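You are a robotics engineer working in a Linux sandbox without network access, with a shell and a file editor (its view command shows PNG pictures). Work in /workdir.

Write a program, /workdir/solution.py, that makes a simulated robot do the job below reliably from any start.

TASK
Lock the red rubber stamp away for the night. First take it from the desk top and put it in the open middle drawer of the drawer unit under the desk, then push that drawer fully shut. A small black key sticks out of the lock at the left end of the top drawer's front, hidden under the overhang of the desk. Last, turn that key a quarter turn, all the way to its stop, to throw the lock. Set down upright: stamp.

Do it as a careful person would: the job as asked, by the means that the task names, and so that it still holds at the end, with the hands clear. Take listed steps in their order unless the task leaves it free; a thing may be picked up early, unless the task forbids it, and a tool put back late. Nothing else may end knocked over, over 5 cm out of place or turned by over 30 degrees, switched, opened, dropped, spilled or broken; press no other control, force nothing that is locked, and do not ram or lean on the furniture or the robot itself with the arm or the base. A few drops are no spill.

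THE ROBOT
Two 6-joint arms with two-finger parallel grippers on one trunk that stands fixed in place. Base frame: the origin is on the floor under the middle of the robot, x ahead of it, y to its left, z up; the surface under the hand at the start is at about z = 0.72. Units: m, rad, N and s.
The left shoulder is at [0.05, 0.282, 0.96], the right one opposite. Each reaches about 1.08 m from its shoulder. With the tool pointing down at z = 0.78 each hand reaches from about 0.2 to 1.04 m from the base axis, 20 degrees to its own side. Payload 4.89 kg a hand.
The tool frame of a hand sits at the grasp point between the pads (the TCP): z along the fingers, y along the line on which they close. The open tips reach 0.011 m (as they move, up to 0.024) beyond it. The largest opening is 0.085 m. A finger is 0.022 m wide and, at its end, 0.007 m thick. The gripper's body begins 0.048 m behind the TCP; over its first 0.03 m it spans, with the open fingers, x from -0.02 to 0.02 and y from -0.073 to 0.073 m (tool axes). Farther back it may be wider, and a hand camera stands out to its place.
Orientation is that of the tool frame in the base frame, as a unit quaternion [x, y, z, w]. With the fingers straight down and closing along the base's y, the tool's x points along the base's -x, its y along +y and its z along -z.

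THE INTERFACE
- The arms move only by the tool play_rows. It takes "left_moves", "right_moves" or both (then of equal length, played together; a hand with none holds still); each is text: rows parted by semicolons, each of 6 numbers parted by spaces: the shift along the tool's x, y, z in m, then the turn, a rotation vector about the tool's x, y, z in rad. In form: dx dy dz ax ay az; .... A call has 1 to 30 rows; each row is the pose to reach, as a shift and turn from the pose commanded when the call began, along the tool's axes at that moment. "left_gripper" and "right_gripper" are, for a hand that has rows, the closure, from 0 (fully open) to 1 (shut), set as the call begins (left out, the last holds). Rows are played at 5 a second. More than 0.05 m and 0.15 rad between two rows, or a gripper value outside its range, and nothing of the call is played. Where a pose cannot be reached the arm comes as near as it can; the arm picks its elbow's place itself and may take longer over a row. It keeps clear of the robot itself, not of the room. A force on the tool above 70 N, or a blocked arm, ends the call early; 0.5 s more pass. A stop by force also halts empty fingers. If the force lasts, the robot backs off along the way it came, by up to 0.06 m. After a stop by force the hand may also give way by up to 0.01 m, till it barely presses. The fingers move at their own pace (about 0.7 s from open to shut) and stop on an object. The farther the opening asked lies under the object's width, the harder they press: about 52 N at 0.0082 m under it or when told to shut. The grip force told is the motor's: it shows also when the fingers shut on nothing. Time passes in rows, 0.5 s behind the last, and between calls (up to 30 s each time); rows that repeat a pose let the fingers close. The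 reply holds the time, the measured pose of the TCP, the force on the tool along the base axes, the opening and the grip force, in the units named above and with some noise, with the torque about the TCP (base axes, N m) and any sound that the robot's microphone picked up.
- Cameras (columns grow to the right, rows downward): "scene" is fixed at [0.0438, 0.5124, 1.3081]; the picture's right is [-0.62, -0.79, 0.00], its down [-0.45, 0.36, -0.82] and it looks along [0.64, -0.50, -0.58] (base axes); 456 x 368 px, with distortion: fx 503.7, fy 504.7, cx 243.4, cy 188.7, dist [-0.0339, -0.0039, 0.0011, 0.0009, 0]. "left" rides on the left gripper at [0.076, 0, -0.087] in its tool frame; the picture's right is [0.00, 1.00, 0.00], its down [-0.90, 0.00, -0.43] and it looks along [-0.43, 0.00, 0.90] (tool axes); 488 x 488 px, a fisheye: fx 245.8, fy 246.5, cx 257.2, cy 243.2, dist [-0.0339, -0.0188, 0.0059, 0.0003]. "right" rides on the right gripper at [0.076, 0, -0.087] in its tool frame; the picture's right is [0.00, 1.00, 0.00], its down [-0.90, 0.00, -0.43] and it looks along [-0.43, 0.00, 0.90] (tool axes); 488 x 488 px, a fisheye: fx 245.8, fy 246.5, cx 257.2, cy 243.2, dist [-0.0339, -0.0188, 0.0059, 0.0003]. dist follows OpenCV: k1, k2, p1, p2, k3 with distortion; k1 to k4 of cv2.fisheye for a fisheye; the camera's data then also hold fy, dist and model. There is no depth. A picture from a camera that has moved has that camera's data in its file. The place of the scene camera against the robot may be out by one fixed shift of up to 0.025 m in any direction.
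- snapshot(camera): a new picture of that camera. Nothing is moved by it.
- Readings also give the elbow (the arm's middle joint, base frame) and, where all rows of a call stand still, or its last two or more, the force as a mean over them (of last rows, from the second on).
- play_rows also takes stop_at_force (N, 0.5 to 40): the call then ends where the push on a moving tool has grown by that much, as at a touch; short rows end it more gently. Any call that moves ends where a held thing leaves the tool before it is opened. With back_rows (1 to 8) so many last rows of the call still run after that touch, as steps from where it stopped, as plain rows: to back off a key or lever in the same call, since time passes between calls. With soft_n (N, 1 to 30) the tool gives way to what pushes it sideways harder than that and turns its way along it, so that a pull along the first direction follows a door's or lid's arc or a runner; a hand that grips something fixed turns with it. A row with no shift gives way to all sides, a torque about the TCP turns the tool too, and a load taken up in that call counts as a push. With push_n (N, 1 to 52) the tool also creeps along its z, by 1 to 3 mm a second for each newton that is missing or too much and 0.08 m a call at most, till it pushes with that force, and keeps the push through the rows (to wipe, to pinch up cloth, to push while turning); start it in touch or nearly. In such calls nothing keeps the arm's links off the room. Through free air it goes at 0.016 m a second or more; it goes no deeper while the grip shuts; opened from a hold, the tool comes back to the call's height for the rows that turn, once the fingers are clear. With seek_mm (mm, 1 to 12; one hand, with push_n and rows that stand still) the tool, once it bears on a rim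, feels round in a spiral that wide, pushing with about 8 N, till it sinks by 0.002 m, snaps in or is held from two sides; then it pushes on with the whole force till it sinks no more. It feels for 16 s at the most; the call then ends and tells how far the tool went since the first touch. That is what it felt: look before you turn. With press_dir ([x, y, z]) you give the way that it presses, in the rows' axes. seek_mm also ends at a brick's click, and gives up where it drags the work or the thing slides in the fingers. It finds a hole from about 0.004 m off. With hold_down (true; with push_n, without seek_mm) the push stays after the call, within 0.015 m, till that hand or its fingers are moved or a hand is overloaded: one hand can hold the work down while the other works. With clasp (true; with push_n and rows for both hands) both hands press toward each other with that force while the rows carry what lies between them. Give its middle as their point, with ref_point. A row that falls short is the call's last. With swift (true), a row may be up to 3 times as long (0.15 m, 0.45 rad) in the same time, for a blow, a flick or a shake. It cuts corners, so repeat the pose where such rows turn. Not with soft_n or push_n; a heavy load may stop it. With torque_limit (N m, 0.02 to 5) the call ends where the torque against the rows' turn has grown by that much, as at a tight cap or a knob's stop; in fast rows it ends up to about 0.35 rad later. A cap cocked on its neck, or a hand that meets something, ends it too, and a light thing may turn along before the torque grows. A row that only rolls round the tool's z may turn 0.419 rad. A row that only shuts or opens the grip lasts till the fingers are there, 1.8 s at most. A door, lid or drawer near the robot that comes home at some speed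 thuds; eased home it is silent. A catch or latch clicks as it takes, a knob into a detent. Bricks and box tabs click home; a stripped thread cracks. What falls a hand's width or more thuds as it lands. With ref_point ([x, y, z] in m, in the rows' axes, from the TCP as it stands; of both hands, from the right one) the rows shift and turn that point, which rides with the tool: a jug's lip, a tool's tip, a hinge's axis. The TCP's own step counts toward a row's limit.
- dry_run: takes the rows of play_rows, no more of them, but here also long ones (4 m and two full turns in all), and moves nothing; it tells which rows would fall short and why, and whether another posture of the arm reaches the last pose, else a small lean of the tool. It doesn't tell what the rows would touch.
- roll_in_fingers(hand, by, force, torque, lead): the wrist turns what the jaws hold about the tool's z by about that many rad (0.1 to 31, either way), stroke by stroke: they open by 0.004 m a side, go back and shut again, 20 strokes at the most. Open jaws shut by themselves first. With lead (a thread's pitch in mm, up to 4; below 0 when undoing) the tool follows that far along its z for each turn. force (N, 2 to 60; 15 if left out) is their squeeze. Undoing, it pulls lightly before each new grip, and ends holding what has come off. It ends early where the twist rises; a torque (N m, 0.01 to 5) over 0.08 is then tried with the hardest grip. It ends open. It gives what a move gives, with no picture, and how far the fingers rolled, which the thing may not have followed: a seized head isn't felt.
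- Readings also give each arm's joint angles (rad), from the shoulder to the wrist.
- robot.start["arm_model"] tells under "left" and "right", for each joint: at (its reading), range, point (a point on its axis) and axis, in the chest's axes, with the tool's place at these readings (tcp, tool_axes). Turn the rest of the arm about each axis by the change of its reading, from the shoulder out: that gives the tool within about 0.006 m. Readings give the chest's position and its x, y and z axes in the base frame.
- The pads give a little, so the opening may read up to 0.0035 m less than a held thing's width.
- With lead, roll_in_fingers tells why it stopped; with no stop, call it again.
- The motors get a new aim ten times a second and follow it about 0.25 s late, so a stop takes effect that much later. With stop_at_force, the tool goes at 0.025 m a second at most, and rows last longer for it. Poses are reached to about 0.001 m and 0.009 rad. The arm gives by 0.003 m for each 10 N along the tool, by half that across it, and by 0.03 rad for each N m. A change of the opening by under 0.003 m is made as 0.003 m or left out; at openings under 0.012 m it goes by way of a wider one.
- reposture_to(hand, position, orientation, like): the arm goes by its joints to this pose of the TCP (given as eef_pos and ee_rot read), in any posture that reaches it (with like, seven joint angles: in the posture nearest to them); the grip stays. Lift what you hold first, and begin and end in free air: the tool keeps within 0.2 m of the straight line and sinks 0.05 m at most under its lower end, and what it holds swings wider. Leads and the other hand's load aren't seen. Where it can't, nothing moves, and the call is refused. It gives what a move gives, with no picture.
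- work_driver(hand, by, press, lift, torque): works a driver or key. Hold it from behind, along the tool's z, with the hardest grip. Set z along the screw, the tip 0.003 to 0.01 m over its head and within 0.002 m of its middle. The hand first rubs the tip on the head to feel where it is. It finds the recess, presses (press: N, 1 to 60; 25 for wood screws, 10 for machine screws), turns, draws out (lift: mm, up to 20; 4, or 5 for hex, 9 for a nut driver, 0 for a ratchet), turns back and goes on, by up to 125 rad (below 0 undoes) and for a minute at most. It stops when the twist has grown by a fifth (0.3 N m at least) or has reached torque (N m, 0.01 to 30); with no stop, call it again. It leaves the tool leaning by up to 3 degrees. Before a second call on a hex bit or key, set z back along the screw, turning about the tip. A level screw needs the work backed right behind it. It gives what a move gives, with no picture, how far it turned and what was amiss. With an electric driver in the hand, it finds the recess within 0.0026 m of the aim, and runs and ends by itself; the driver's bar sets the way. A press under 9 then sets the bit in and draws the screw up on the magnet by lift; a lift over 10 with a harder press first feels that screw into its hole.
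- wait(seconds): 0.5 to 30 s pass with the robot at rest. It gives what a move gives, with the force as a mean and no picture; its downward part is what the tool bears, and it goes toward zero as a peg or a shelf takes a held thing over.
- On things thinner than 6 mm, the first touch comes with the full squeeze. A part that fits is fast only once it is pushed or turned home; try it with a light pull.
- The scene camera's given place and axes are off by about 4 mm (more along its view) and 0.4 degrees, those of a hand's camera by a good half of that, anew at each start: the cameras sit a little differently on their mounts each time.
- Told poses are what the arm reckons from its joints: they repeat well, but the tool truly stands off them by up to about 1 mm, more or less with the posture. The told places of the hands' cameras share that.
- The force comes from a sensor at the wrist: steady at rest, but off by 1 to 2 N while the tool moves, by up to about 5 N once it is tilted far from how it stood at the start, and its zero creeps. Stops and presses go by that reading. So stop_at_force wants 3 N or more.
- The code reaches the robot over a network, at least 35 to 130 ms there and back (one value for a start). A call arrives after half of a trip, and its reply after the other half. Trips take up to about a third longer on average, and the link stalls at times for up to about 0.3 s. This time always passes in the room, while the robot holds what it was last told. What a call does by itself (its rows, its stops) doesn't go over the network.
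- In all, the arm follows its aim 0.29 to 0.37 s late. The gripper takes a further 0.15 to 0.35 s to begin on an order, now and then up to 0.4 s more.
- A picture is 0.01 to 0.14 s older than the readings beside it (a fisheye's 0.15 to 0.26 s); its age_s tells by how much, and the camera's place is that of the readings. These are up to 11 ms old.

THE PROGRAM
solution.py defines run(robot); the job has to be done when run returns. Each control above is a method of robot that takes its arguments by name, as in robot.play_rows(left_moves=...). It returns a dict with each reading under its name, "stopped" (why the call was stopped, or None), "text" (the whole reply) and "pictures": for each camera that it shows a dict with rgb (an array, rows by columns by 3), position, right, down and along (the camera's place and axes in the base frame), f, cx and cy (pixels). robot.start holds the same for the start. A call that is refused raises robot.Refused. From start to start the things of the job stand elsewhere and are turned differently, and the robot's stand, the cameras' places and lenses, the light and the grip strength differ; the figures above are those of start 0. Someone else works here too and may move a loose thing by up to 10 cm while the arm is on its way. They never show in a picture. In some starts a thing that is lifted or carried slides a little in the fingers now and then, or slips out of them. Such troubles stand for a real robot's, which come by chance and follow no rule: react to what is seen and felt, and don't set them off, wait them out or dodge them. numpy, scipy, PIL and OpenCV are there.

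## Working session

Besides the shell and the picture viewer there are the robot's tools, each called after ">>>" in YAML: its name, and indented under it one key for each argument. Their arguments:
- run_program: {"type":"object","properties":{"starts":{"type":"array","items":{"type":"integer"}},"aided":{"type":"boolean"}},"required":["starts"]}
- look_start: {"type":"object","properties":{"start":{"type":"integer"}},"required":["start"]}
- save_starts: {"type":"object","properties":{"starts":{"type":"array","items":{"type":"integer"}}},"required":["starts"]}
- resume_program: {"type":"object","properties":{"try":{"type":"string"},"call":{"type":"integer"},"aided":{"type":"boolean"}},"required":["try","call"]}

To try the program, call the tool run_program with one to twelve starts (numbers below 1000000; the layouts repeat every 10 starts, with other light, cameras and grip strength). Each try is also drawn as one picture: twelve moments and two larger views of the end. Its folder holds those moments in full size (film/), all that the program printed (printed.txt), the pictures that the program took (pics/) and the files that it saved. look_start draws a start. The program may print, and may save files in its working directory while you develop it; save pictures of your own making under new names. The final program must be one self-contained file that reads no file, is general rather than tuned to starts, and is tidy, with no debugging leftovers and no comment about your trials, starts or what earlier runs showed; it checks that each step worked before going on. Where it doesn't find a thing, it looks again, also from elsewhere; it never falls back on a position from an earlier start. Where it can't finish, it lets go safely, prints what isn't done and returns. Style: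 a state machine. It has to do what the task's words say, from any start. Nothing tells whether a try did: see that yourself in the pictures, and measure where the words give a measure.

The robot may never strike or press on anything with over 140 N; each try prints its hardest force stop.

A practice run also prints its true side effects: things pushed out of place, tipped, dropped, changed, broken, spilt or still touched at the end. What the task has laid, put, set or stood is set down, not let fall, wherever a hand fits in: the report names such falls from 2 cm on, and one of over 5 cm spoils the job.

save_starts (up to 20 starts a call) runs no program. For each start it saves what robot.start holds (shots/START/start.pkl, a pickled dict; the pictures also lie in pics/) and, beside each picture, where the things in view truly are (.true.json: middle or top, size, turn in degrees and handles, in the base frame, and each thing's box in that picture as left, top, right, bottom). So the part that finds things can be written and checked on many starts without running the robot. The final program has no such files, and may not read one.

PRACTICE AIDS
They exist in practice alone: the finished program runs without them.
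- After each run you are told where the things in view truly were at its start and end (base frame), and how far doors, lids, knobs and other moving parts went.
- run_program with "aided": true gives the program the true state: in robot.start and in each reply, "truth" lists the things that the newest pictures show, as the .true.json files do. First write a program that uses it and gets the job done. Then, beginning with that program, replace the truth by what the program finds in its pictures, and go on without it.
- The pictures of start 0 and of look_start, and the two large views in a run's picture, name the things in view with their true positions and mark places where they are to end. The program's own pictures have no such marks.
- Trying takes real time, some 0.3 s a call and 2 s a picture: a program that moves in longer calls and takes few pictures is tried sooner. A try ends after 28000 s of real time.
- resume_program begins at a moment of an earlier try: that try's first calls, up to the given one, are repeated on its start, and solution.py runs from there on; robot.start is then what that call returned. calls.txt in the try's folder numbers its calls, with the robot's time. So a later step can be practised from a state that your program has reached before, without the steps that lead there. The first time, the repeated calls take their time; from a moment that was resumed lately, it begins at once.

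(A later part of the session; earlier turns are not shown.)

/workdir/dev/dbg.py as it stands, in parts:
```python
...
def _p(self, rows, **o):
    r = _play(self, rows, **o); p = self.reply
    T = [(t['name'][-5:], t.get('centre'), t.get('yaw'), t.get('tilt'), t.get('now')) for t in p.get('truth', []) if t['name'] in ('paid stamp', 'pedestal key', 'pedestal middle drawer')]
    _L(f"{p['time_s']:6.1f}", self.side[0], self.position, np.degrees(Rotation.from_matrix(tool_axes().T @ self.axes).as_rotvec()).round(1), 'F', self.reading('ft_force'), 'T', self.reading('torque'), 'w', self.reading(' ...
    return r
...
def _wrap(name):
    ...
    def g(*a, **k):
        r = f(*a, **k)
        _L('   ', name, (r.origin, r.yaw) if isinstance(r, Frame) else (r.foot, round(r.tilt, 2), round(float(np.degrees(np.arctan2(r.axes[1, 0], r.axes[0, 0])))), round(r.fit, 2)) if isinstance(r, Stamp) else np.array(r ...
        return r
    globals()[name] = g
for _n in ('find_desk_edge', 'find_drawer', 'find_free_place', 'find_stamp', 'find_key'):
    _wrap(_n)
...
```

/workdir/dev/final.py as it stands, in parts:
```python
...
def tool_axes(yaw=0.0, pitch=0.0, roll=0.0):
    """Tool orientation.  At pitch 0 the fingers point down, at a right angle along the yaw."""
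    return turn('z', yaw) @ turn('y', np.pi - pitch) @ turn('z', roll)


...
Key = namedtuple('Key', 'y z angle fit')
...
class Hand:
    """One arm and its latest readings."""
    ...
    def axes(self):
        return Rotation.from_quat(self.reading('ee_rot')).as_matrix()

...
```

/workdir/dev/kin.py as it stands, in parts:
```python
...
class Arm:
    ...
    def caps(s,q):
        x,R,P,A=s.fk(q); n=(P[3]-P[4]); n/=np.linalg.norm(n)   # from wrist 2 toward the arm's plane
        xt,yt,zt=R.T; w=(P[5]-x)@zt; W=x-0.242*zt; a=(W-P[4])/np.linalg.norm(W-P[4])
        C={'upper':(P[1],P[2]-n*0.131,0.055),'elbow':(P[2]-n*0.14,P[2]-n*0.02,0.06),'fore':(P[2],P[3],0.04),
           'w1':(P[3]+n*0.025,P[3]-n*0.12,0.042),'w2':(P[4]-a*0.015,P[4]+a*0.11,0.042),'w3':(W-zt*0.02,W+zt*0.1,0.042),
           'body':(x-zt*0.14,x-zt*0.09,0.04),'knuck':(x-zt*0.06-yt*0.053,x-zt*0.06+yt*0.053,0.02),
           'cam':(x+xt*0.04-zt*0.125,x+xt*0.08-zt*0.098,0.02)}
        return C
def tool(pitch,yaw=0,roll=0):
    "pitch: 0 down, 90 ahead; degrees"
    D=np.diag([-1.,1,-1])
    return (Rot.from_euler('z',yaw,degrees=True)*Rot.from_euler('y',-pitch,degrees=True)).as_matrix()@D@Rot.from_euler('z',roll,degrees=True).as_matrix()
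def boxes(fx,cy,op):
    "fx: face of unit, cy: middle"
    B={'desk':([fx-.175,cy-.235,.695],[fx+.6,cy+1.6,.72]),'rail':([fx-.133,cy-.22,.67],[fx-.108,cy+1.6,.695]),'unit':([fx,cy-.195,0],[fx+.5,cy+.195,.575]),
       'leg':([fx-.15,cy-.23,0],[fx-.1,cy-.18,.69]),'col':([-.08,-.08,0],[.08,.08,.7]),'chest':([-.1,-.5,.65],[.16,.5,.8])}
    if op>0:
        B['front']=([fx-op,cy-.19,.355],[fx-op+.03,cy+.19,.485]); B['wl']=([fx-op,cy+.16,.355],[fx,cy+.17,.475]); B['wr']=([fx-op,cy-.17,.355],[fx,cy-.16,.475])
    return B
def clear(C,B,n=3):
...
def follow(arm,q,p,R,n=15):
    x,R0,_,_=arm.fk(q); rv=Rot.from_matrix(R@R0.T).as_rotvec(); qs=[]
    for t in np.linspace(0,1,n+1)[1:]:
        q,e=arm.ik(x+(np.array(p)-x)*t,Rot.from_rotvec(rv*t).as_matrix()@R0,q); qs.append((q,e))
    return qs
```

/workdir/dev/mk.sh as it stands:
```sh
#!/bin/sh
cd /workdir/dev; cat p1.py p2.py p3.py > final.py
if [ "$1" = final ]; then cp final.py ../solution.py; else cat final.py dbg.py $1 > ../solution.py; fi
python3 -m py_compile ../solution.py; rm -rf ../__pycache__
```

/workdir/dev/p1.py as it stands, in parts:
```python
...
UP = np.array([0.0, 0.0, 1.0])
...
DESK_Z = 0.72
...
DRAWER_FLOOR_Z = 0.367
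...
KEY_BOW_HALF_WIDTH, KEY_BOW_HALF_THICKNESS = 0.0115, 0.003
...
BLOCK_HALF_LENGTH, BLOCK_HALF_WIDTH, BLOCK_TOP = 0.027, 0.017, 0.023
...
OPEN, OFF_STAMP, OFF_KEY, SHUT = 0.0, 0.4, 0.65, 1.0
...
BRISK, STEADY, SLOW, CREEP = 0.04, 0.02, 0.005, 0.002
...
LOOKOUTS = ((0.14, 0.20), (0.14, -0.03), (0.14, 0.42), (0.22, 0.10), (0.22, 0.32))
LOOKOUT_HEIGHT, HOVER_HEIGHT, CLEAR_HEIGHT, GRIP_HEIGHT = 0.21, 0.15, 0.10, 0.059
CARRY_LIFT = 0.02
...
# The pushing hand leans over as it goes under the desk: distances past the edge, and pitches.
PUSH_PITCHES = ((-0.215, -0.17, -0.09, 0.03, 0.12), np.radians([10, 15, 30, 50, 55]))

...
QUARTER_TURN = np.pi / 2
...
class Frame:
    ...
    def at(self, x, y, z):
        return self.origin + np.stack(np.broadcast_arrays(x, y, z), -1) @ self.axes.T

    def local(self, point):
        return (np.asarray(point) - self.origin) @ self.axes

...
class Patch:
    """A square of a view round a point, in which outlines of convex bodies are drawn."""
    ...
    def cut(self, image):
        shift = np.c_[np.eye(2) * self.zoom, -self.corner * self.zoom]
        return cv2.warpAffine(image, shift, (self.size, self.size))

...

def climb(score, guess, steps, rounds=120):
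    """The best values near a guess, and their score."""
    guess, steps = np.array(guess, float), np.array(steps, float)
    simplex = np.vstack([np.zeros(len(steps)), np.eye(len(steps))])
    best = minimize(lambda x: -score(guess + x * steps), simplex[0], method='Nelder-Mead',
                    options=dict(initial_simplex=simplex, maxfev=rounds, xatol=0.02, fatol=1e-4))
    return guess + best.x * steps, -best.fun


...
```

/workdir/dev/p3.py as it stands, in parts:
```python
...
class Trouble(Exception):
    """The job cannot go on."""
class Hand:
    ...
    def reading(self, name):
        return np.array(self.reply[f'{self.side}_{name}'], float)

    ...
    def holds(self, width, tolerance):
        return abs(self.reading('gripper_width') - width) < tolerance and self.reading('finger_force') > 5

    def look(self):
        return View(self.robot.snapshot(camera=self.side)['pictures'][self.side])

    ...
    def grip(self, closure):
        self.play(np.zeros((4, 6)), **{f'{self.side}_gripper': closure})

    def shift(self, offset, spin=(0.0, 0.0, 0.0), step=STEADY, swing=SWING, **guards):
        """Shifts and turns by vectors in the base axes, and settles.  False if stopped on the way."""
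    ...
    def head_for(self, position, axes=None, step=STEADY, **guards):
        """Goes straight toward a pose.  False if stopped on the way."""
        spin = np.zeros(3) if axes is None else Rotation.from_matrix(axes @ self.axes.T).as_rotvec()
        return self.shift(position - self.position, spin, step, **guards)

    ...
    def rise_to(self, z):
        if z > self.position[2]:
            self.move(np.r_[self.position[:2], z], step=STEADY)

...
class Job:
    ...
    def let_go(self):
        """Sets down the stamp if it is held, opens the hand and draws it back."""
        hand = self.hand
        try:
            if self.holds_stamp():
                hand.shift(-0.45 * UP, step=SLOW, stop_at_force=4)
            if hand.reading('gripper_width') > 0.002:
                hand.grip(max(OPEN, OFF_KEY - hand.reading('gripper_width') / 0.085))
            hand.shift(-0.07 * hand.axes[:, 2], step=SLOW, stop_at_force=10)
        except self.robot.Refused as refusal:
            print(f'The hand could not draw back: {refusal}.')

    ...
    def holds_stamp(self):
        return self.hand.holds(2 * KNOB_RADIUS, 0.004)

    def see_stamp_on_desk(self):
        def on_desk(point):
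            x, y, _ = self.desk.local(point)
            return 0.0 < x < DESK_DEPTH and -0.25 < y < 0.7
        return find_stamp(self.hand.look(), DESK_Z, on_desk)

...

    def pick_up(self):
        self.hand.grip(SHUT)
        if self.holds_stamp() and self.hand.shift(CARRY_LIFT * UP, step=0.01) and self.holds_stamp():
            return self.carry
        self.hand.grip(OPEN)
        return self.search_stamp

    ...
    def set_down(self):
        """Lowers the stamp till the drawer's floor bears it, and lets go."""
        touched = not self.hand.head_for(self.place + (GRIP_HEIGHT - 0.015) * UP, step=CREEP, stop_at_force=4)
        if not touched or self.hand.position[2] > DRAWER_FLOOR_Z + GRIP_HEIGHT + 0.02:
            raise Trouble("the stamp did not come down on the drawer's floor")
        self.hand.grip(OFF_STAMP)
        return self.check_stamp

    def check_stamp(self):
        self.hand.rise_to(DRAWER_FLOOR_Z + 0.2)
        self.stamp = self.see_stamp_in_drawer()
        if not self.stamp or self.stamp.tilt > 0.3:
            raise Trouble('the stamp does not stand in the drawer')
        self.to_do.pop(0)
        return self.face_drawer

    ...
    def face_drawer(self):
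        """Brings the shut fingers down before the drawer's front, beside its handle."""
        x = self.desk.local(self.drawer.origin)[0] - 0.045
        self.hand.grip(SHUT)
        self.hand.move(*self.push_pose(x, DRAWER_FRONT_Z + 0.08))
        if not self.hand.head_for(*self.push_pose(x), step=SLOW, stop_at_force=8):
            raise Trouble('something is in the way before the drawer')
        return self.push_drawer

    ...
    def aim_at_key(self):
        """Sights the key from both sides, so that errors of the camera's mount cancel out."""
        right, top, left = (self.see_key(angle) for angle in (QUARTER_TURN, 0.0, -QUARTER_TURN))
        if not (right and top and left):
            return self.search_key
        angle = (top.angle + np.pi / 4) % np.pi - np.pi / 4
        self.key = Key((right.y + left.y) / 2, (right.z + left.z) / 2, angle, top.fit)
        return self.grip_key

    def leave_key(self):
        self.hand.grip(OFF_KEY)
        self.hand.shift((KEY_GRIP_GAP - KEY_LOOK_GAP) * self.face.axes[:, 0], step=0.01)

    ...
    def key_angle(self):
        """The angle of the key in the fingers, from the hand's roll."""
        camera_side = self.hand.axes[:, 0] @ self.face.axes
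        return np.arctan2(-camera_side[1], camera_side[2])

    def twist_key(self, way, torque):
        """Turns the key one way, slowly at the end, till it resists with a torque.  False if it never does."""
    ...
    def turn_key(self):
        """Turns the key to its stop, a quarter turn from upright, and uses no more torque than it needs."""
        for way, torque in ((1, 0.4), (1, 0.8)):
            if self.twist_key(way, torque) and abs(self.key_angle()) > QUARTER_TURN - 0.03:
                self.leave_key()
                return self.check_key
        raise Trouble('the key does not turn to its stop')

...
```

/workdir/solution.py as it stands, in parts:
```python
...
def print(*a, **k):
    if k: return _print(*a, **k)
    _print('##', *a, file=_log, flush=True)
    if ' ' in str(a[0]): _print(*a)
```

```bash
cd /workdir; ls runs/007_start0; for s in 0; do cut -c1-250 $(find runs/007_start$s -name log.txt); done; for s in 8 6; do echo; cut -c1-330 $(find runs/007_start$s -name log.txt) | tail -16; done
```

```text
calls.txt
film
film.png
log.txt
pics
printed.txt
solution.py
## make_room
   2.5 r [ 0.4995 -0.42    0.9994] [ 0.  -0.1  0. ] F [0.7 0.3 0.1] T [-0.03  0.1   0.02] w 0.0852 0.1 {}   [('stamp', [0.796, 0.066, 0.753], -45.0, 0, None), ('rawer', [0.658, -0.1, 0.397], None, None, 0.34), ('l key', [0.788, 0.063, 0.517], None, N
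## survey
   5.5 l [ 0.4598 -0.0298  0.9201] [0. 0. 0.] F [0.1 0.5 0.1] T [-0.07  0.02 -0.02] w 0.0852 0.1 {}   [('stamp', [0.796, 0.066, 0.753], -45.0, 0, None), ('rawer', [0.658, -0.1, 0.397], None, None, 0.34), ('l key', [0.788, 0.063, 0.517], None, None, 0
    find_desk_edge (array([ 0.6428, -0.0306,  0.    ]), np.float64(-3.875409442231813e-18))
    find_drawer (array([ 0.4708, -0.0966,  0.    ]), np.float64(-3.875409442231813e-18))
   7.3 l [ 0.5511 -0.0367  0.8199] [0. 0. 0.] F [-0.2 -0.2  1. ] T [ 0.02 -0.04  0.  ] w 0.0852 0.0 {}   [('stamp', [0.796, 0.066, 0.753], -45.0, 0, None), ('rawer', [0.658, -0.1, 0.397], None, None, 0.34), ('l key', [0.788, 0.063, 0.517], None, None
    find_desk_edge (array([ 0.6415, -0.0381,  0.    ]), np.float64(-0.0034906585039886622))
    find_drawer (array([ 0.4713, -0.0975,  0.    ]), np.float64(-0.0034906585039886622))
   9.5 l [ 0.5509 -0.0365  0.9301] [0. 0. 0.] F [ 0.1 -0.1 -0.3] T [ 0.    0.01 -0.02] w 0.0852 0.1 {}   [('stamp', [0.796, 0.066, 0.753], -45.0, 0, None), ('rawer', [0.658, -0.1, 0.397], None, None, 0.34), ('l key', [0.788, 0.063, 0.517], None, None
    find_free_place [ 0.5616 -0.0168  0.367 ]
## search_stamp
  11.8 l [0.7822 0.1019 0.9299] [ 0.1  0.  -0. ] F [-0.5  0.   0.1] T [-0.02 -0.07  0.  ] w 0.0852 0.1 {}   [('stamp', [0.796, 0.066, 0.753], -45.0, 0, None), ('rawer', [0.658, -0.1, 0.397], None, None, 0.34), ('l key', [0.788, 0.063, 0.517], None, N
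    find_stamp (array([0.7996, 0.0646, 0.72  ]), np.float64(0.0), 138, np.float64(0.81))
## hover
  13.4 l [0.7996 0.0639 0.8698] [ 0.  -0.1  0.5] F [0.  0.2 0.8] T [-0.04  0.   -0.01] w 0.0852 0.1 {}   [('stamp', [0.796, 0.066, 0.753], -45.0, 0, None), ('rawer', [0.658, -0.1, 0.397], None, None, 0.34), ('l key', [0.788, 0.063, 0.517], None, None
    find_stamp (array([0.799, 0.065, 0.72 ]), np.float64(0.0), 137, np.float64(0.8))
## reach_down
  16.6 l [0.799  0.0653 0.8197] [ 0.1 -0.1  0.5] F [-0.2  0.   0.5] T [-0.01 -0.05  0.  ] w 0.0852 0.1 {'stop_at_force': 5}   [('stamp', [0.796, 0.066, 0.753], -45.0, 0, None), ('rawer', [0.658, -0.1, 0.397], None, None, 0.34), ('l key', [0.788, 0.06
    find_stamp (array([0.8016, 0.0651, 0.72  ]), np.float64(0.0), 138, np.float64(0.86))
  19.6 l [0.801  0.0648 0.7793] [ 0.1 -0.1  0.5] F [-0.4 -0.2  0.4] T [ 0.02 -0.06  0.  ] w 0.0852 0.1 {'stop_at_force': 5}   [('stamp', [0.796, 0.066, 0.753], -45.0, 0, None), ('rawer', [0.658, -0.1, 0.397], None, None, 0.34), ('l key', [0.788, 0.06
    find_stamp (array([0.8015, 0.0654, 0.72  ]), np.float64(0.0), 137, np.float64(0.82))
## pick_up
  22.4 l [0.8011 0.0648 0.7795] [ 0.  -0.1  0.5] F [ 0.3 -0.2  1. ] T [0.03 0.02 0.  ] w 0.0272 51.8 {'left_gripper': 1.0}   [('stamp', [0.796, 0.065, 0.754], -45.0, 0, None), ('rawer', [0.658, -0.1, 0.397], None, None, 0.34), ('l key', [0.788, 0.063
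  23.9 l [0.8011 0.0646 0.7994] [ 0.1 -0.1  0.5] F [ 0.1  0.3 -0.6] T [-0.04  0.01 -0.03] w 0.0272 51.4 {}   [('stamp', [0.796, 0.065, 0.773], -45.0, 0, None), ('rawer', [0.658, -0.1, 0.397], None, None, 0.34), ('l key', [0.788, 0.063, 0.517], None, 
## carry
  26.3 l [ 0.7122 -0.0167  0.7992] [ 0.1 -0.1  0.5] F [ 0.7  0.4 -0.3] T [-0.06  0.08 -0.01] w 0.0272 51.5 {}   [('stamp', [0.707, -0.017, 0.773], -45.0, 0, None), ('rawer', [0.658, -0.1, 0.397], None, None, 0.34), ('l key', [0.788, 0.063, 0.517], No
  28.8 l [ 0.5615 -0.0171  0.7998] [-0.1  0.1  0.5] F [ 0.2  0.1 -0.4] T [-0.02  0.04 -0.01] w 0.0272 51.9 {}   [('stamp', [0.556, -0.017, 0.774], -45.0, 0, None), ('rawer', [0.658, -0.1, 0.397], None, None, 0.34), ('l key', [0.788, 0.063, 0.517], No
  33.1 l [ 0.562  -0.0173  0.4656] [-0.1  0.1  0.5] F [0.1 0.  0. ] T [-0.02  0.01  0.  ] w 0.0272 52.0 {}   [('stamp', [0.557, -0.017, 0.44], -45.0, 0, None), ('rawer', [0.658, -0.1, 0.397], None, None, 0.34), ('l key', [0.788, 0.063, 0.517], None, 
## set_down
  38.2 l [ 0.5621 -0.0174  0.4269] [-0.1  0.1  0.5] F [ 0.4 -0.3  1.1] T [-0.02 -0.02  0.  ] w 0.0272 52.1 {'stop_at_force': 4}  stopped in row 23 (left hand): the force on the tool changed by as much as was asked; the commanded pose now l [('stamp',
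  40.4 l [ 0.5621 -0.0174  0.4269] [-0.1  0.1  0.5] F [ 0.4 -0.3  0.2] T [ 0.04  0.02 -0.01] w 0.0516 0.1 {'left_gripper': 0.4}   [('stamp', [0.557, -0.017, 0.401], -45.0, 0, None), ('rawer', [0.658, -0.1, 0.397], None, None, 0.34), ('l key', [0.788,
## check_stamp
  42.9 l [ 0.5619 -0.0166  0.5671] [-0.1  0.1  0.5] F [0.2 0.4 0.1] T [-0.08  0.02 -0.01] w 0.0516 0.0 {}   [('stamp', [0.557, -0.017, 0.401], -45.0, 0, None), ('rawer', [0.658, -0.1, 0.397], None, None, 0.34), ('l key', [0.788, 0.063, 0.517], None, 
    find_stamp (array([ 0.559 , -0.0178,  0.367 ]), np.float64(0.0), 137, np.float64(0.62))
## face_drawer
  45.5 l [ 0.5619 -0.0166  0.567 ] [-0.1  0.1  0.5] F [-0.2  0.1  0. ] T [-0.03 -0.03 -0.02] w 0.0 41.5 {'left_gripper': 1.0}   [('stamp', [0.557, -0.017, 0.401], -45.0, 0, None), ('rawer', [0.658, -0.1, 0.397], None, None, 0.34), ('l key', [0.788, 0
  47.2 l [0.4266 0.0128 0.5627] [  0.1 -10.3   0.2] F [0.  0.4 0.4] T [-0.06 -0.01  0.  ] w 0.0 42.2 {}   [('stamp', [0.557, -0.017, 0.401], -45.0, 0, None), ('rawer', [0.658, -0.1, 0.397], None, None, 0.34), ('l key', [0.788, 0.063, 0.517], None, No
  52.7 l [0.4264 0.0123 0.4501] [-0.2 -9.9  0.2] F [-0.1  0.1  0.8] T [-0.03 -0.01  0.  ] w 0.0 41.5 {'stop_at_force': 8}   [('stamp', [0.557, -0.017, 0.401], -45.0, 0, None), ('rawer', [0.658, -0.1, 0.397], None, None, 0.34), ('l key', [0.788, 0.063
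## push_drawer
  53.9 l [0.4263 0.0124 0.4501] [ 0.5 -9.9  0.2] F [-0.3  0.6  1.1] T [-0.11 -0.04 -0.03] w 0.0 41.8 {'stop_at_force': 20}   [('stamp', [0.557, -0.017, 0.401], -45.0, 0, None), ('rawer', [0.658, -0.1, 0.397], None, None, 0.34), ('l key', [0.788, 0.06
  56.8 l [0.4712 0.0129 0.4493] [ -0.2 -14.8  -0.1] F [-3.4 -0.1  1. ] T [-0.12  0.01 -0.05] w 0.0 42.1 {'stop_at_force': 20}   [('stamp', [0.574, -0.017, 0.401], -45.0, 0, None), ('rawer', [0.674, -0.1, 0.397], None, None, 0.3232), ('l key', [0.788,
  61.1 l [0.5523 0.0122 0.4509] [ -0.1 -30.1   0.1] F [-3.6  0.7 -0.7] T [-0.18  0.06 -0.11] w 0.0 42.0 {'stop_at_force': 20}   [('stamp', [0.659, -0.017, 0.401], -45.0, 0, None), ('rawer', [0.76, -0.1, 0.397], None, None, 0.2375), ('l key', [0.788, 
  66.8 l [0.6719 0.0115 0.4506] [  0.4 -50.1   0.2] F [-4.3  1.6  1.5] T [-0.16  0.1  -0.22] w 0.0 41.1 {'stop_at_force': 20}   [('stamp', [0.783, -0.017, 0.401], -45.0, 0, None), ('rawer', [0.883, -0.1, 0.397], None, None, 0.1143), ('l key', [0.788,
  71.3 l [0.7614 0.0111 0.4497] [  0.  -54.7   0.4] F [-4.4  2.2  1. ] T [-0.23  0.18 -0.3 ] w 0.0 41.5 {'stop_at_force': 20}   [('stamp', [0.873, -0.017, 0.401], -45.0, 0, None), ('rawer', [0.974, -0.1, 0.397], None, None, 0.0239), ('l key', [0.788,
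  75.4 l [0.7853 0.0107 0.4503] [  0.2 -55.1   0.2] F [-2.6  3.2  1.8] T [-0.28  0.13 -0.34] w 0.0 41.0 {'stop_at_force': 20} click stopped in row 18 (left hand): the force on the tool changed by as much as was asked; the commanded pose now l [('stam
## turn_wrist
  77.5 l [0.6089 0.1525 0.4795] [  0.2 -55.2   0.4] F [-0.9  2.7  1.9] T [-0.23  0.14 -0.32] w 0.0 41.9 {}   [('stamp', [0.902, -0.017, 0.401], -45.0, 0, None), ('rawer', [0.998, -0.1, 0.397], None, None, -0.0), ('l key', [0.788, 0.063, 0.517], None,
  79.7 l [0.6089 0.1524 0.4795] [  0.2 -55.1   0.2] F [-0.5  2.6  2. ] T [-0.23  0.18 -0.32] w 0.03 0.0 {'left_gripper': 0.65}   [('stamp', [0.902, -0.017, 0.401], -45.0, 0, None), ('rawer', [0.998, -0.1, 0.397], None, None, -0.0), ('l key', [0.788, 
## search_key
  85.8 l [0.6789 0.0656 0.517 ] [-127.3   -0.5  127.3] F [-2.   5.   3.4] T [-0.01  0.48 -0.72] w 0.03 0.1 {}   [('stamp', [0.902, -0.017, 0.401], -45.0, 0, None), ('rawer', [0.998, -0.1, 0.397], None, None, -0.0), ('l key', [0.788, 0.063, 0.517], No
    find_key [0.161  0.5192 3.1683 0.6245]
## aim_at_key
  89.9 l [0.7281 0.0623 0.5188] [ 69.1 -69.4 -69.3] F [-2.1  4.2  3.7] T [ 0.   0.5 -0.6] w 0.03 0.0 {}   [('stamp', [0.902, -0.017, 0.401], -45.0, 0, None), ('rawer', [0.998, -0.1, 0.397], None, None, -0.0), ('l key', [0.788, 0.063, 0.517], None, No
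    find_key [0.1596 0.5182 0.0043 0.61  ]
  93.8 l [0.7279 0.0623 0.519 ] [ 127.1    0.2 -127.1] F [-1.5  4.8  3.6] T [ 0.    0.48 -0.69] w 0.03 0.1 {}   [('stamp', [0.902, -0.017, 0.401], -45.0, 0, None), ('rawer', [0.998, -0.1, 0.397], None, None, -0.0), ('l key', [0.788, 0.063, 0.517], No
    find_key [0.1612 0.5169 0.0198 0.7303]
  97.7 l [0.7285 0.0629 0.5192] [-69.2 -69.6  69.3] F [-1.6  4.7  3.6] T [-0.01  0.48 -0.67] w 0.03 0.1 {}   [('stamp', [0.902, -0.017, 0.401], -45.0, 0, None), ('rawer', [0.998, -0.1, 0.397], None, None, -0.0), ('l key', [0.788, 0.063, 0.517], None,
    find_key [0.1605 0.5187 3.3959 0.6777]
## grip_key
 101.6 l [0.7281 0.0623 0.5193] [ 126.4   -1.3 -126.8] F [-1.4  4.5  3.6] T [-0.03  0.49 -0.64] w 0.03 0.0 {}   [('stamp', [0.902, -0.017, 0.401], -45.0, 0, None), ('rawer', [0.998, -0.1, 0.397], None, None, -0.0), ('l key', [0.788, 0.063, 0.517], No
 104.1 l [0.7675 0.0607 0.5184] [ 126.5   -0.9 -126.8] F [-2.   4.6  3.7] T [-0.01  0.51 -0.66] w 0.03 0.1 {'stop_at_force': 5}   [('stamp', [0.902, -0.017, 0.401], -45.0, 0, None), ('rawer', [0.998, -0.1, 0.397], None, None, -0.0), ('l key', [0.788,
 106.2 l [0.7676 0.063  0.5184] [ 126.7   -1.4 -127. ] F [-2.6 11.2  5.3] T [-0.02  0.49 -0.66] w 0.006 51.3 {'left_gripper': 1.0}   [('stamp', [0.902, -0.017, 0.401], -45.0, 0, None), ('rawer', [0.998, -0.1, 0.397], None, None, -0.0), ('l key', [0.7
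## turn_key
 112.9 l [0.7675 0.0623 0.5173] [ 75.5 -64.8 -75.5] F [-1.6  8.   3.5] T [-0.14  0.57 -0.36] w 0.006 51.2 {'torque_limit': 0.4}   [('stamp', [0.902, -0.017, 0.401], -45.0, 0, None), ('rawer', [0.998, -0.1, 0.397], None, None, -0.0), ('l key', [0.788,
 116.1 l [0.7675 0.0622 0.5171] [ 69.1 -69.2 -69.1] F [-1.5  6.   3.8] T [-0.13  0.53 -0.65] w 0.006 51.8 {'torque_limit': 0.4}  stopped in row 14 (left hand): the torque grew by the amount asked; the commanded pose is now the measured one [('stamp',
 118.4 l [0.7675 0.0622 0.5171] [ 69.1 -69.2 -69.1] F [-1.6  4.7  3.5] T [ 0.    0.49 -0.69] w 0.03 0.1 {'left_gripper': 0.65}   [('stamp', [0.902, -0.017, 0.401], -45.0, 0, None), ('rawer', [0.998, -0.1, 0.397], None, None, -0.0), ('l key', [0.788, 
 120.1 l [0.7287 0.0622 0.5168] [ 69.1 -69.2 -69.1] F [-1.4  5.1  3.4] T [ 0.    0.46 -0.73] w 0.03 0.1 {}   [('stamp', [0.902, -0.017, 0.401], -45.0, 0, None), ('rawer', [0.998, -0.1, 0.397], None, None, -0.0), ('l key', [0.788, 0.063, 0.517], None,
## check_key
 123.9 l [0.7282 0.0616 0.5189] [-127.3   -0.4  127.3] F [-1.5  5.   3.7] T [ 0.    0.51 -0.71] w 0.03 0.1 {}   [('stamp', [0.902, -0.017, 0.401], -45.0, 0, None), ('rawer', [0.998, -0.1, 0.397], None, None, -0.0), ('l key', [0.788, 0.063, 0.517], No
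    find_key [0.1613 0.5173 1.4055 0.7744]
## withdraw
 125.6 l [0.6281 0.0624 0.5189] [-127.3   -0.5  127.3] F [-1.7  4.9  3.7] T [-0.02  0.5  -0.71] w 0.03 0.0 {}   [('stamp', [0.902, -0.017, 0.401], -45.0, 0, None), ('rawer', [0.998, -0.1, 0.397], None, None, -0.0), ('l key', [0.788, 0.063, 0.517], No
## The stamp is locked away.

    find_stamp (array([ 0.6258, -0.0485,  0.72  ]), np.float64(0.0), 41, np.float64(0.87))
  26.5 l [ 0.6256 -0.0484  0.7788] [-0.  -0.3 -0.5] F [ 0.2 -0.1  0.3] T [0.01 0.05 0.02] w 0.0852 0.1 {'stop_at_force': 5}   [('stamp', [0.623, -0.049, 0.753], 44.0, 0, None), ('rawer', [0.558, -0.2, 0.397], None, None, 0.34), ('l key', [0.688, -0.037, 0.517], None, None, 0.0)]
    find_stamp (array([ 0.6254, -0.0483,  0.72  ]), np.float64(0.0), 42, np.float64(0.79))
## pick_up
  29.5 l [ 0.6256 -0.0484  0.779 ] [-0.  -0.2 -0.5] F [ 0.2 -0.1  0.4] T [0.   0.07 0.01] w 0.0272 45.5 {'left_gripper': 1.0}   [('stamp', [0.623, -0.048, 0.754], 44.0, 0, None), ('rawer', [0.558, -0.2, 0.397], None, None, 0.34), ('l key', [0.688, -0.037, 0.517], None, None, 0.0)]
  31.1 l [ 0.6255 -0.0482  0.7991] [-0.  -0.3 -0.5] F [ 0.3 -1.  -0.5] T [0.11 0.05 0.  ] w 0.026 37.1 {}   [('stamp', [0.622, -0.048, 0.754], 47.0, 0, None), ('rawer', [0.558, -0.2, 0.397], None, None, 0.34), ('l key', [0.688, -0.037, 0.517], None, None, 0.0)]
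## carry
  32.9 l [ 0.6088 -0.116   0.7991] [-0.  -0.2 -0.5] F [0.3 0.3 0.1] T [-0.07  0.08 -0.01] w 0.026 45.9 {}   [('stamp', [0.605, -0.116, 0.754], 47.0, 0, None), ('rawer', [0.558, -0.2, 0.397], None, None, 0.34), ('l key', [0.688, -0.037, 0.517], None, None, 0.0)]
  35.5 l [ 0.4584 -0.1154  0.7997] [ 0.3  0.  -0.3] F [ 0.5 -0.2 -0.7] T [0.03 0.06 0.  ] w 0.026 45.5 {}   [('stamp', [0.455, -0.116, 0.754], 47.0, 0, None), ('rawer', [0.558, -0.2, 0.397], None, None, 0.34), ('l key', [0.688, -0.037, 0.517], None, None, 0.0)]
  40.0 l [ 0.4593 -0.1146  0.4655] [ 0.3  0.  -0.3] F [-0.1 -0.1 -0.1] T [-0.01 -0.01  0.  ] w 0.0252 46.1 {}   [('stamp', [0.455, -0.115, 0.418], 47.0, 0, None), ('rawer', [0.558, -0.2, 0.397], None, None, 0.34), ('l key', [0.688, -0.037, 0.517], None, None, 0.0)]
## set_down
  42.8 l [ 0.4594 -0.115   0.4487] [ 0.2  0.  -0.3] F [ 0.1 -0.4  1.4] T [0.05 0.   0.01] w 0.0252 45.8 {'stop_at_force': 4}  stopped in row 11 (left hand): the force on the tool changed by as much as was asked; the commanded pose now l [('stamp', [0.456, -0.115, 0.401], 47.0, 0, None), ('rawer', [0.558, -0.2, 0.397], None, None
## Giving up: the stamp did not come down on the drawer's floor.  Not done: stand the stamp in the drawer; shut the drawer; turn the key.
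  43.9 l [ 0.4595 -0.1151  0.4487] [ 0.2  0.  -0.3] F [ 0.2 -0.4  1.2] T [0.03 0.   0.01] w 0.0252 45.6 {'stop_at_force': 4}  stopped in row 2 (left hand): the force on the tool changed by as much as was asked; the commanded pose now li [('stamp', [0.456, -0.115, 0.401], 47.0, 0, None), ('rawer', [0.558, -0.2, 0.397], None, None
  45.9 l [ 0.4595 -0.1151  0.4488] [ 0.2  0.  -0.3] F [ 0.2 -0.4  1. ] T [0.04 0.05 0.02] w 0.0548 0.1 {'left_gripper': np.float64(0.3535294117647059)}   [('stamp', [0.456, -0.115, 0.401], 47.0, 0, None), ('rawer', [0.558, -0.2, 0.397], None, None, 0.34), ('l key', [0.688, -0.037, 0.517], None, None, 0.0)]
  49.9 l [ 0.4591 -0.1147  0.5189] [ 0.3  0.  -0.3] F [ 0.1 -0.4 -0.4] T [0.04 0.04 0.02] w 0.0548 0.0 {'stop_at_force': 10}   [('stamp', [0.456, -0.115, 0.401], 47.0, 0, None), ('rawer', [0.558, -0.2, 0.397], None, None, 0.34), ('l key', [0.688, -0.037, 0.517], None, None, 0.0)]

  29.6 l [0.7101 0.0331 0.7984] [0. 0. 0.] F [-0.1  0.5 -1.3] T [-0.05 -0.01 -0.01] w 0.0276 48.0 {}   [('stamp', [0.709, 0.033, 0.773], -160.0, 0, None), ('rawer', [0.558, -0.1, 0.397], None, None, 0.34), ('l key', [0.688, 0.063, 0.517], None, None, 0.0)]
## carry
  31.7 l [ 0.6071 -0.0282  0.7989] [0. 0. 0.] F [ 0.1  0.4 -0.6] T [-0.05  0.03 -0.01] w 0.0276 47.8 {}   [('stamp', [0.606, -0.028, 0.773], -160.0, 0, None), ('rawer', [0.558, -0.1, 0.397], None, None, 0.34), ('l key', [0.688, 0.063, 0.517], None, None, 0.0)]
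  34.2 l [ 0.4585 -0.0274  0.7986] [0. 0. 0.] F [ 0.2  0.4 -1. ] T [-0.06  0.04 -0.01] w 0.0276 47.9 {}   [('stamp', [0.458, -0.028, 0.773], -160.0, 0, None), ('rawer', [0.558, -0.1, 0.397], None, None, 0.34), ('l key', [0.688, 0.063, 0.517], None, None, 0.0)]
  38.5 l [ 0.4573 -0.0281  0.4662] [0. 0. 0.] F [-0.9 -0.1 -0.4] T [ 0.01 -0.12  0.01] w 0.0276 47.2 {}   [('stamp', [0.457, -0.029, 0.44], -160.0, 0, None), ('rawer', [0.558, -0.1, 0.397], None, None, 0.34), ('l key', [0.688, 0.063, 0.517], None, None, 0.0)]
## set_down
  43.5 l [ 0.4575 -0.0283  0.4266] [0. 0. 0.] F [-0.3  0.4 -0.1] T [-0.08 -0.05  0.  ] w 0.0276 48.1 {'stop_at_force': 4}  stopped in row 22 (left hand): the force on the tool changed by as much as was asked; the commanded pose now l [('stamp', [0.457, -0.029, 0.401], -160.0, 0, None), ('rawer', [0.558, -0.1, 0.397], None, None,
  45.6 l [ 0.4575 -0.0283  0.4266] [0. 0. 0.] F [-0.4  0.2 -0.1] T [-0.04 -0.07  0.01] w 0.0508 0.0 {'left_gripper': 0.4}   [('stamp', [0.457, -0.029, 0.401], -160.0, 0, None), ('rawer', [0.558, -0.1, 0.397], None, None, 0.34), ('l key', [0.688, 0.063, 0.517], None, None, 0.0)]
## check_stamp
  48.1 l [ 0.4573 -0.0278  0.567 ] [0. 0. 0.] F [-0.1  0.1 -0.6] T [-0.01  0.   -0.01] w 0.0508 0.2 {}   [('stamp', [0.457, -0.029, 0.401], -160.0, 0, None), ('rawer', [0.558, -0.1, 0.397], None, None, 0.34), ('l key', [0.688, 0.063, 0.517], None, None, 0.0)]
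    find_stamp (array([ 0.4562, -0.0299,  0.367 ]), np.float64(0.0), 18, np.float64(0.78))
## face_drawer
  50.5 l [ 0.4573 -0.0278  0.5669] [0. 0. 0.] F [-0.5  0.2 -0.5] T [-0.03 -0.06  0.  ] w 0.0 32.4 {'left_gripper': 1.0}   [('stamp', [0.457, -0.029, 0.401], -160.0, 0, None), ('rawer', [0.558, -0.1, 0.397], None, None, 0.34), ('l key', [0.688, 0.063, 0.517], None, None, 0.0)]
  52.0 l [0.3339 0.0072 0.5636] [ 0.3 -9.2 -0. ] F [-0.1 -0.1  0.3] T [0.02 0.   0.  ] w 0.0 31.9 {}   [('stamp', [0.457, -0.029, 0.401], -160.0, 0, None), ('rawer', [0.558, -0.1, 0.397], None, None, 0.34), ('l key', [0.688, 0.063, 0.517], None, None, 0.0)]
## Giving up: the hand cannot reach its place.  Not done: shut the drawer; turn the key.
  53.1 l [0.3329 0.0074 0.5689] [ 0.3 -9.1 -0. ] F [-0.1  0.3  0. ] T [-0.04 -0.01 -0.02] w 0.0 31.7 {'stop_at_force': 10}   [('stamp', [0.457, -0.029, 0.401], -160.0, 0, None), ('rawer', [0.558, -0.1, 0.397], None, None, 0.34), ('l key', [0.688, 0.063, 0.517], None, None, 0.0)]
```

```bash
cd /workdir; tail -5 runs/007_start6/calls.txt | cut -c1-200; cat > dev/ex4.py <<'E'

def run(robot):
    h=Hand(robot,'left')
    for y in (.01,-.09,.06):
      for z in (.54,.45):
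        for pitch in (-10,0,10,20,30):
            o=[]
            for x in (.28,.30,.32,.34,.36,.39,.42):
                d=(np.array([x,y,z])-h.position)@h.axes; rv=Rotation.from_matrix(h.axes.T@tool_axes(0,np.radians(pitch))).as_rotvec()
                r=robot.dry_run(left_moves=' '.join(f'{v:.4f}' for v in np.r_[d,rv]))
                o.append(r['text'][:400])
            if y==.01 and z==.54 and pitch==10: print(o[0],'\n',o[-1], list(r))
            print(y,z,pitch,''.join('x' if 'short' in t and 'no row' not in t.lower() else '.' for t in o), [len(t) for t in o])
E
cat dev/final.py dev/ex4.py > solution.py
```

```text
27 48.1 s play_rows
28 48.2 s snapshot
29 50.5 s play_rows
30 52.0 s play_rows
31 53.1 s play_rows
```

>>> resume_program:
  try: "007_start6"
  call: 29

```text
start 6: the program ran to its end; ended at 65 s after 210 calls; force stops 0; side effects: none; picture: runs/008_start6/film.png
truly, at the start (base frame, m): paid stamp middle [0.629, -0.01, 0.753], turned -163.0 degrees; inside of the pedestal middle drawer top [0.578, -0.1, 0.367], turned -90.0 degrees; pedestal middle drawer middle [0.558, -0.1, 0.397], slid to 0.34 (shut 0.0, open 0.36); pedestal key middle [0.688, 0.063, 0.517], turned to 0.0 degrees (shut 0.0, open 90.0); printer head cleaning key middle [0.889, -0.392, 0.936], slid to -0.0 (shut 0.0, open 0.002); inkjet printer power key middle [0.893, -0.262, 0.949], slid to -0.0 (shut 0.0, open 0.002); inkjet printer copy key middle [0.898, -0.392, 0.966], slid to -0.0 (shut 0.0, open 0.002); card game box middle [0.932, 0.232, 0.733], turned -81.0 degrees; memo sheet middle [0.925, 0.224, 0.72], its own corners [[0.863, 0.293, 0.72], [0.878, 0.143, 0.72], [0.988, 0.155, 0.721], [0.972, 0.304, 0.72]], 100% lying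 open; black ink tank middle [0.949, 0.082, 0.809], turned -90.0 degrees; desk telephone speaker key middle [0.952, 0.409, 0.757], slid to -0.0 (shut 0.0, open 0.002); yellow ink tank middle [0.993, 0.082, 0.809], turned -90.0 degrees; frilled cloth trim middle [0.926, 0.437, 0.732]; desk telephone hash key middle [0.948, 0.436, 0.755], slid to -0.0 (shut 0.0, open 0.002); printer paper cassette middle [0.966, -0.232, 0.786], slid to 0.0 (shut 0.0, open 0.3); desk telephone nine key middle [0.965, 0.436, 0.762], slid to -0.0 (shut 0.0, open 0.002)
truly, at the end (base frame, m): paid stamp middle [0.457, -0.029, 0.401], turned -160.0 degrees; inside of the pedestal middle drawer top [0.578, -0.1, 0.367], turned -90.0 degrees; pedestal middle drawer middle [0.558, -0.1, 0.397], slid to 0.34 (shut 0.0, open 0.36); pedestal key middle [0.688, 0.063, 0.517], turned to 0.0 degrees (shut 0.0, open 90.0); tape roll middle [0.478, -0.12, 0.376], turned -90.0 degrees; well done stamp middle [0.588, 0.0, 0.401], turned -90.0 degrees; tape roll middle [0.568, -0.205, 0.376], turned -90.0 degrees; tape roll middle [0.658, -0.12, 0.376], turned -90.0 degrees
truly, parts that move: pedestal middle drawer slides from 0 (shut) to 360 (open) mm: 340 at the start, 340 to 340 on the way, 340 at the end; pedestal key turns from 0 (shut) to 90 (open) degrees: 0 at the start, 0 to 0 on the way, 0 at the end; printer head cleaning key slides from 0 (shut) to 2 (open) mm: -0 at the start, -0 to -0 on the way, -0 at the end; inkjet printer power key slides from 0 (shut) to 2 (open) mm: -0 at the start, -0 to -0 on the way, -0 at the end; inkjet printer copy key slides from 0 (shut) to 2 (open) mm: -0 at the start, -0 to -0 on the way, -0 at the end; desk telephone speaker key slides from 0 (shut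) to 2 (open) mm: -0 at the start, -0 to -0 on the way, -0 at the end; desk telephone hash key slides from 0 (shut) to 2 (open) mm: -0 at the start, -0 to -0 on the way, -0 at the end; printer paper cassette slides from 0 (shut) to 300 (open) mm: 0 at the start, 0 to 0 on the way, 0 at the end
0.01 0.54 -10 ....... [21, 21, 21, 21, 21, 21, 21]
0.01 0.54 0 x...... [236, 21, 21, 21, 21, 21, 21]
left hand would fall short: row 1 (row 1: the arm would meet the robot's body; short by 0.047 m and 0.052 rad; no clear posture reaches the last pose from here; it does with the tool turned by [0.0, 0.262, 0.0] rad about the base axes) 
 every row is in reach ['stopped', 'text', 'every row is in reach', 'pictures']
0.01 0.54 10 xxx.... [235, 241, 241, 21, 21, 21, 21]
0.01 0.54 20 xxxxx.. [235, 239, 235, 239, 238, 21, 21]
0.01 0.54 30 xxxxx.. [160, 235, 235, 239, 239, 21, 21]
0.01 0.45 -10 ....... [21, 21, 21, 21, 21, 21, 21]
0.01 0.45 0 ....... [21, 21, 21, 21, 21, 21, 21]
0.01 0.45 10 ....... [21, 21, 21, 21, 21, 21, 21]
0.01 0.45 20 ....... [21, 21, 21, 21, 21, 21, 21]
0.01 0.45 30 ....... [21, 21, 21, 21, 21, 21, 21]
-0.09 0.54 -10 ....... [21, 21, 21, 21, 21, 21, 21]
-0.09 0.54 0 ....... [21, 21, 21, 21, 21, 21, 21]
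-0.09 0.54 10 xx..... [235, 240, 21, 21, 21, 21, 21]
-0.09 0.54 20 xxxx... [235, 239, 234, 240, 21, 21, 21]
-0.09 0.54 30 xxxxx.. [160, 235, 240, 238, 239, 21, 21]
-0.09 0.45 -10 ....... [21, 21, 21, 21, 21, 21, 21]
-0.09 0.45 0 ....... [21, 21, 21, 21, 21, 21, 21]
-0.09 0.45 10 ....... [21, 21, 21, 21, 21, 21, 21]
-0.09 0.45 20 ....... [21, 21, 21, 21, 21, 21, 21]
-0.09 0.45 30 xx..... [239, 239, 21, 21, 21, 21, 21]
0.06 0.54 -10 ....... [21, 21, 21, 21, 21, 21, 21]
0.06 0.54 0 xx..... [236, 236, 21, 21, 21, 21, 21]
0.06 0.54 10 xxxx... [240, 235, 241, 239, 21, 21, 21]
0.06 0.54 20 xxxxx.. [234, 235, 239, 234, 240, 21, 21]
0.06 0.54 30 xxxxx.. [160, 160, 235, 238, 238, 21, 21]
0.06 0.45 -10 ....... [21, 21, 21, 21, 21, 21, 21]
0.06 0.45 0 ....... [21, 21, 21, 21, 21, 21, 21]
0.06 0.45 10 ....... [21, 21, 21, 21, 21, 21, 21]
0.06 0.45 20 ....... [21, 21, 21, 21, 21, 21, 21]
0.06 0.45 30 ....... [21, 21, 21, 21, 21, 21, 21]
```

```bash
cd /workdir/dev; python3 - <<'E'
s=open('p1.py').read()
s=s.replace("((-0.215, -0.17, -0.09, 0.03, 0.12), np.radians([10, 15, 30, 50, 55]))","((-0.18, -0.09, 0.03, 0.12), np.radians([0, 25, 50, 55]))")
s=s.replace("0.21, 0.15, 0.10, 0.059","0.21, 0.15, 0.10, 0.057")
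open('p1.py','w').write(s)
s=open('p3.py').read()
def rep(a,b):
    global s
    assert s.count(a)==1,a
    s=s.replace(a,b)
rep('''            if hand.reading('gripper_width') > 0.002:
                hand.grip(max(OPEN, OFF_KEY - hand.reading('gripper_width') / 0.085))
''','''            hand.grip(OFF_STAMP)
''')
a=s.index('    def pick_up(self):'); b=s.index('    def check_stamp(self):')
s=s[:a]+'''    def block_in_view(self):
        """Where the block of the held stamp shows in the hand's picture."""
        view = self.hand.look()
        block = self.hand.position + (GRIP_HEIGHT - BLOCK_TOP / 2) * self.hand.axes[:, 2]
        return Patch(view, block, 0.05).cut(view.red)

    def pick_up(self):
        """Takes the stamp by its knob and along the desk.  It is gripped anew if it slides on the way."""
        self.hand.grip(SHUT)
        if not self.holds_stamp():
            return self.start_over
        gripped = self.block_in_view()
        lifted = self.hand.position + CARRY_LIFT * UP
        for position in (lifted, self.desk.at(0.08, self.desk.local(self.place)[1], lifted[2])):
            if not (self.hand.head_for(position) and self.holds_stamp()):
                return self.start_over
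            if overlap(self.block_in_view(), gripped) < 0.6:
                return self.start_over
        return self.carry

    def start_over(self):
        """Sets the stamp down if it is still held, and lifts the open hand off it."""
        if self.holds_stamp():
            self.hand.shift(-2 * CARRY_LIFT * UP, step=CREEP, stop_at_force=4)
        self.hand.grip(OFF_STAMP)
        self.hand.rise_to(DESK_Z + HOVER_HEIGHT)
        self.hand.grip(OPEN)
        self.stamp = self.see_stamp_on_desk()
        return self.hover

    def carry(self):
        """Takes the stamp out over the drawer and down to just above its floor."""
        for height in (self.hand.position[2] - DRAWER_FLOOR_Z, GRIP_HEIGHT + 0.04):
            if not (self.hand.head_for(self.place + height * UP) and self.holds_stamp()):
                raise Trouble('the stamp was lost')
        return self.set_down

    def set_down(self):
        """Lowers the stamp till the drawer's floor bears it, and lets go."""
        if self.hand.head_for(self.place + (GRIP_HEIGHT - 0.012) * UP, step=CREEP, stop_at_force=4):
            raise Trouble("the stamp did not come down on the drawer's floor")
        self.hand.grip(OFF_STAMP)
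        return self.check_stamp

'''+s[b:]
rep("[0] - 0.045","[0] - 0.035")
rep('''        self.key = Key((right.y + left.y) / 2, (right.z + left.z) / 2, angle, top.fit)
''','''        self.key = Key((right.y + left.y) / 2, (right.z + left.z) / 2, angle * (abs(angle) > 0.15), top.fit)
''')
rep('''            self.hand.grip(SHUT)
            if self.hand.holds(2 * KEY_BOW_HALF_THICKNESS, 0.003):
''','''            aim = self.hand.position
            self.hand.grip(SHUT)
            if self.hand.holds(2 * KEY_BOW_HALF_THICKNESS, 0.003):
                self.hand.shift(self.hand.position - aim)
''')
rep('''        for way, torque in ((1, 0.4), (1, 0.8)):
            if self.twist_key(way, torque) and abs(self.key_angle()) > QUARTER_TURN - 0.03:
                self.leave_key()
                return self.check_key
''','''        for way, torque in ((1, 0.4), (-1, 0.4), (1, 0.8), (-1, 0.8)):
            if way * self.key_angle() < -0.15:
                continue
            if self.twist_key(way, torque) and way * self.key_angle() > QUARTER_TURN - 0.03:
                self.leave_key()
                return self.check_key
''')
open('p3.py','w').write(s)
s=open('p1.py').read()
rep('''def climb(''','''def overlap(first, second):
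    """The share that two masks have in common."""
    return np.minimum(first, second).sum() / (np.maximum(first, second).sum() + 1)


def climb(''')
open('p1.py','w').write(s)
s=open('dbg.py').read()
rep("'find_key'):","'find_key', 'overlap'):")
rep("""T = [(t['name'][-5:], t.get('centre'), t.get('yaw'), t.get('tilt'), t.get('now')) for t in p.get('truth', []) if t['name'] in ('paid stamp', 'pedestal key', 'pedestal middle drawer')]""",
"""T = [(t.get('centre'), t.get('yaw'), t.get('tilt')) if t['name'] == 'paid stamp' else t.get('now') for t in p.get('truth', []) if t['name'] in ('paid stamp', 'pedestal key', 'pedestal middle drawer')]""")
rep("{k: v for k, v in o.items() if 'moves' not in k}, p.get('heard', ''), (p['stopped'] or '')[:110]","p.get('heard', ''), (p['stopped'] or '')[28:75]")
rep("(r.foot, round(r.tilt, 2),","(r.foot, round(float(r.tilt), 2),"); rep("round(r.fit, 2))","round(float(r.fit), 2))"); rep("(r.origin, r.yaw)","(r.origin, round(float(r.yaw), 3))")
open('dbg.py','w').write(s)
E
./mk.sh; cat > t6.py <<'E'
from kin import *
for fx,cy in ((.808,-.1),(.808,-.15),(.758,-.15),(.708,-.1),(.708,-.2),(.658,-.15)):
    e=fx-.17; q=np.array([.5,1.1,1.6,2.7,1.57,.5]); o=[]
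    q=follow(L,q,[e-.205,cy+.11,.56],tool(0))[-1][0]
    for x in (-.205,-.18,-.135,-.09,-.05,0,.03,.08,.15):
        p=np.interp(x,(-0.18, -0.09, 0.03, 0.12),[0,25,50,55]); q,er=follow(L,q,[e+x,cy+.11,.45],tool(p))[-1]
        B=boxes(fx,cy,0); B={k:B[k] for k in ('desk','rail','unit')}
        o.append(clear(L.caps(q),B,1)[0][:2])
    print(fx,cy,o)
E
python3 t6.py
```

```text
0.808 -0.1 [(0.15, 'w2'), (0.125, 'w2'), (0.132, 'w2'), (0.139, 'w2'), (0.13, 'w3'), (0.124, 'w3'), (0.123, 'w3'), (0.095, 'w2'), (0.049, 'knuck')]
0.808 -0.15 [(0.144, 'w1'), (0.123, 'w1'), (0.13, 'w1'), (0.139, 'w1'), (0.13, 'w3'), (0.124, 'w3'), (0.123, 'w3'), (0.095, 'w2'), (0.049, 'knuck')]
0.758 -0.15 [(0.133, 'w1'), (0.114, 'w1'), (0.12, 'w1'), (0.129, 'w1'), (0.13, 'w3'), (0.121, 'fore'), (0.114, 'fore'), (0.089, 'fore'), (0.049, 'knuck')]
0.708 -0.1 [(0.135, 'w1'), (0.116, 'w1'), (0.123, 'w1'), (0.131, 'w1'), (0.122, 'fore'), (0.105, 'fore'), (0.095, 'fore'), (0.067, 'fore'), (0.031, 'fore')]
0.708 -0.2 [(0.111, 'w1'), (0.091, 'w1'), (0.098, 'w1'), (0.108, 'w1'), (0.112, 'w1'), (0.105, 'fore'), (0.099, 'fore'), (0.073, 'fore'), (0.041, 'fore')]
0.658 -0.15 [(0.109, 'w1'), (0.091, 'w1'), (0.097, 'w1'), (0.107, 'w1'), (0.105, 'fore'), (0.09, 'fore'), (0.08, 'fore'), (0.052, 'fore'), (0.014, 'fore')]
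```

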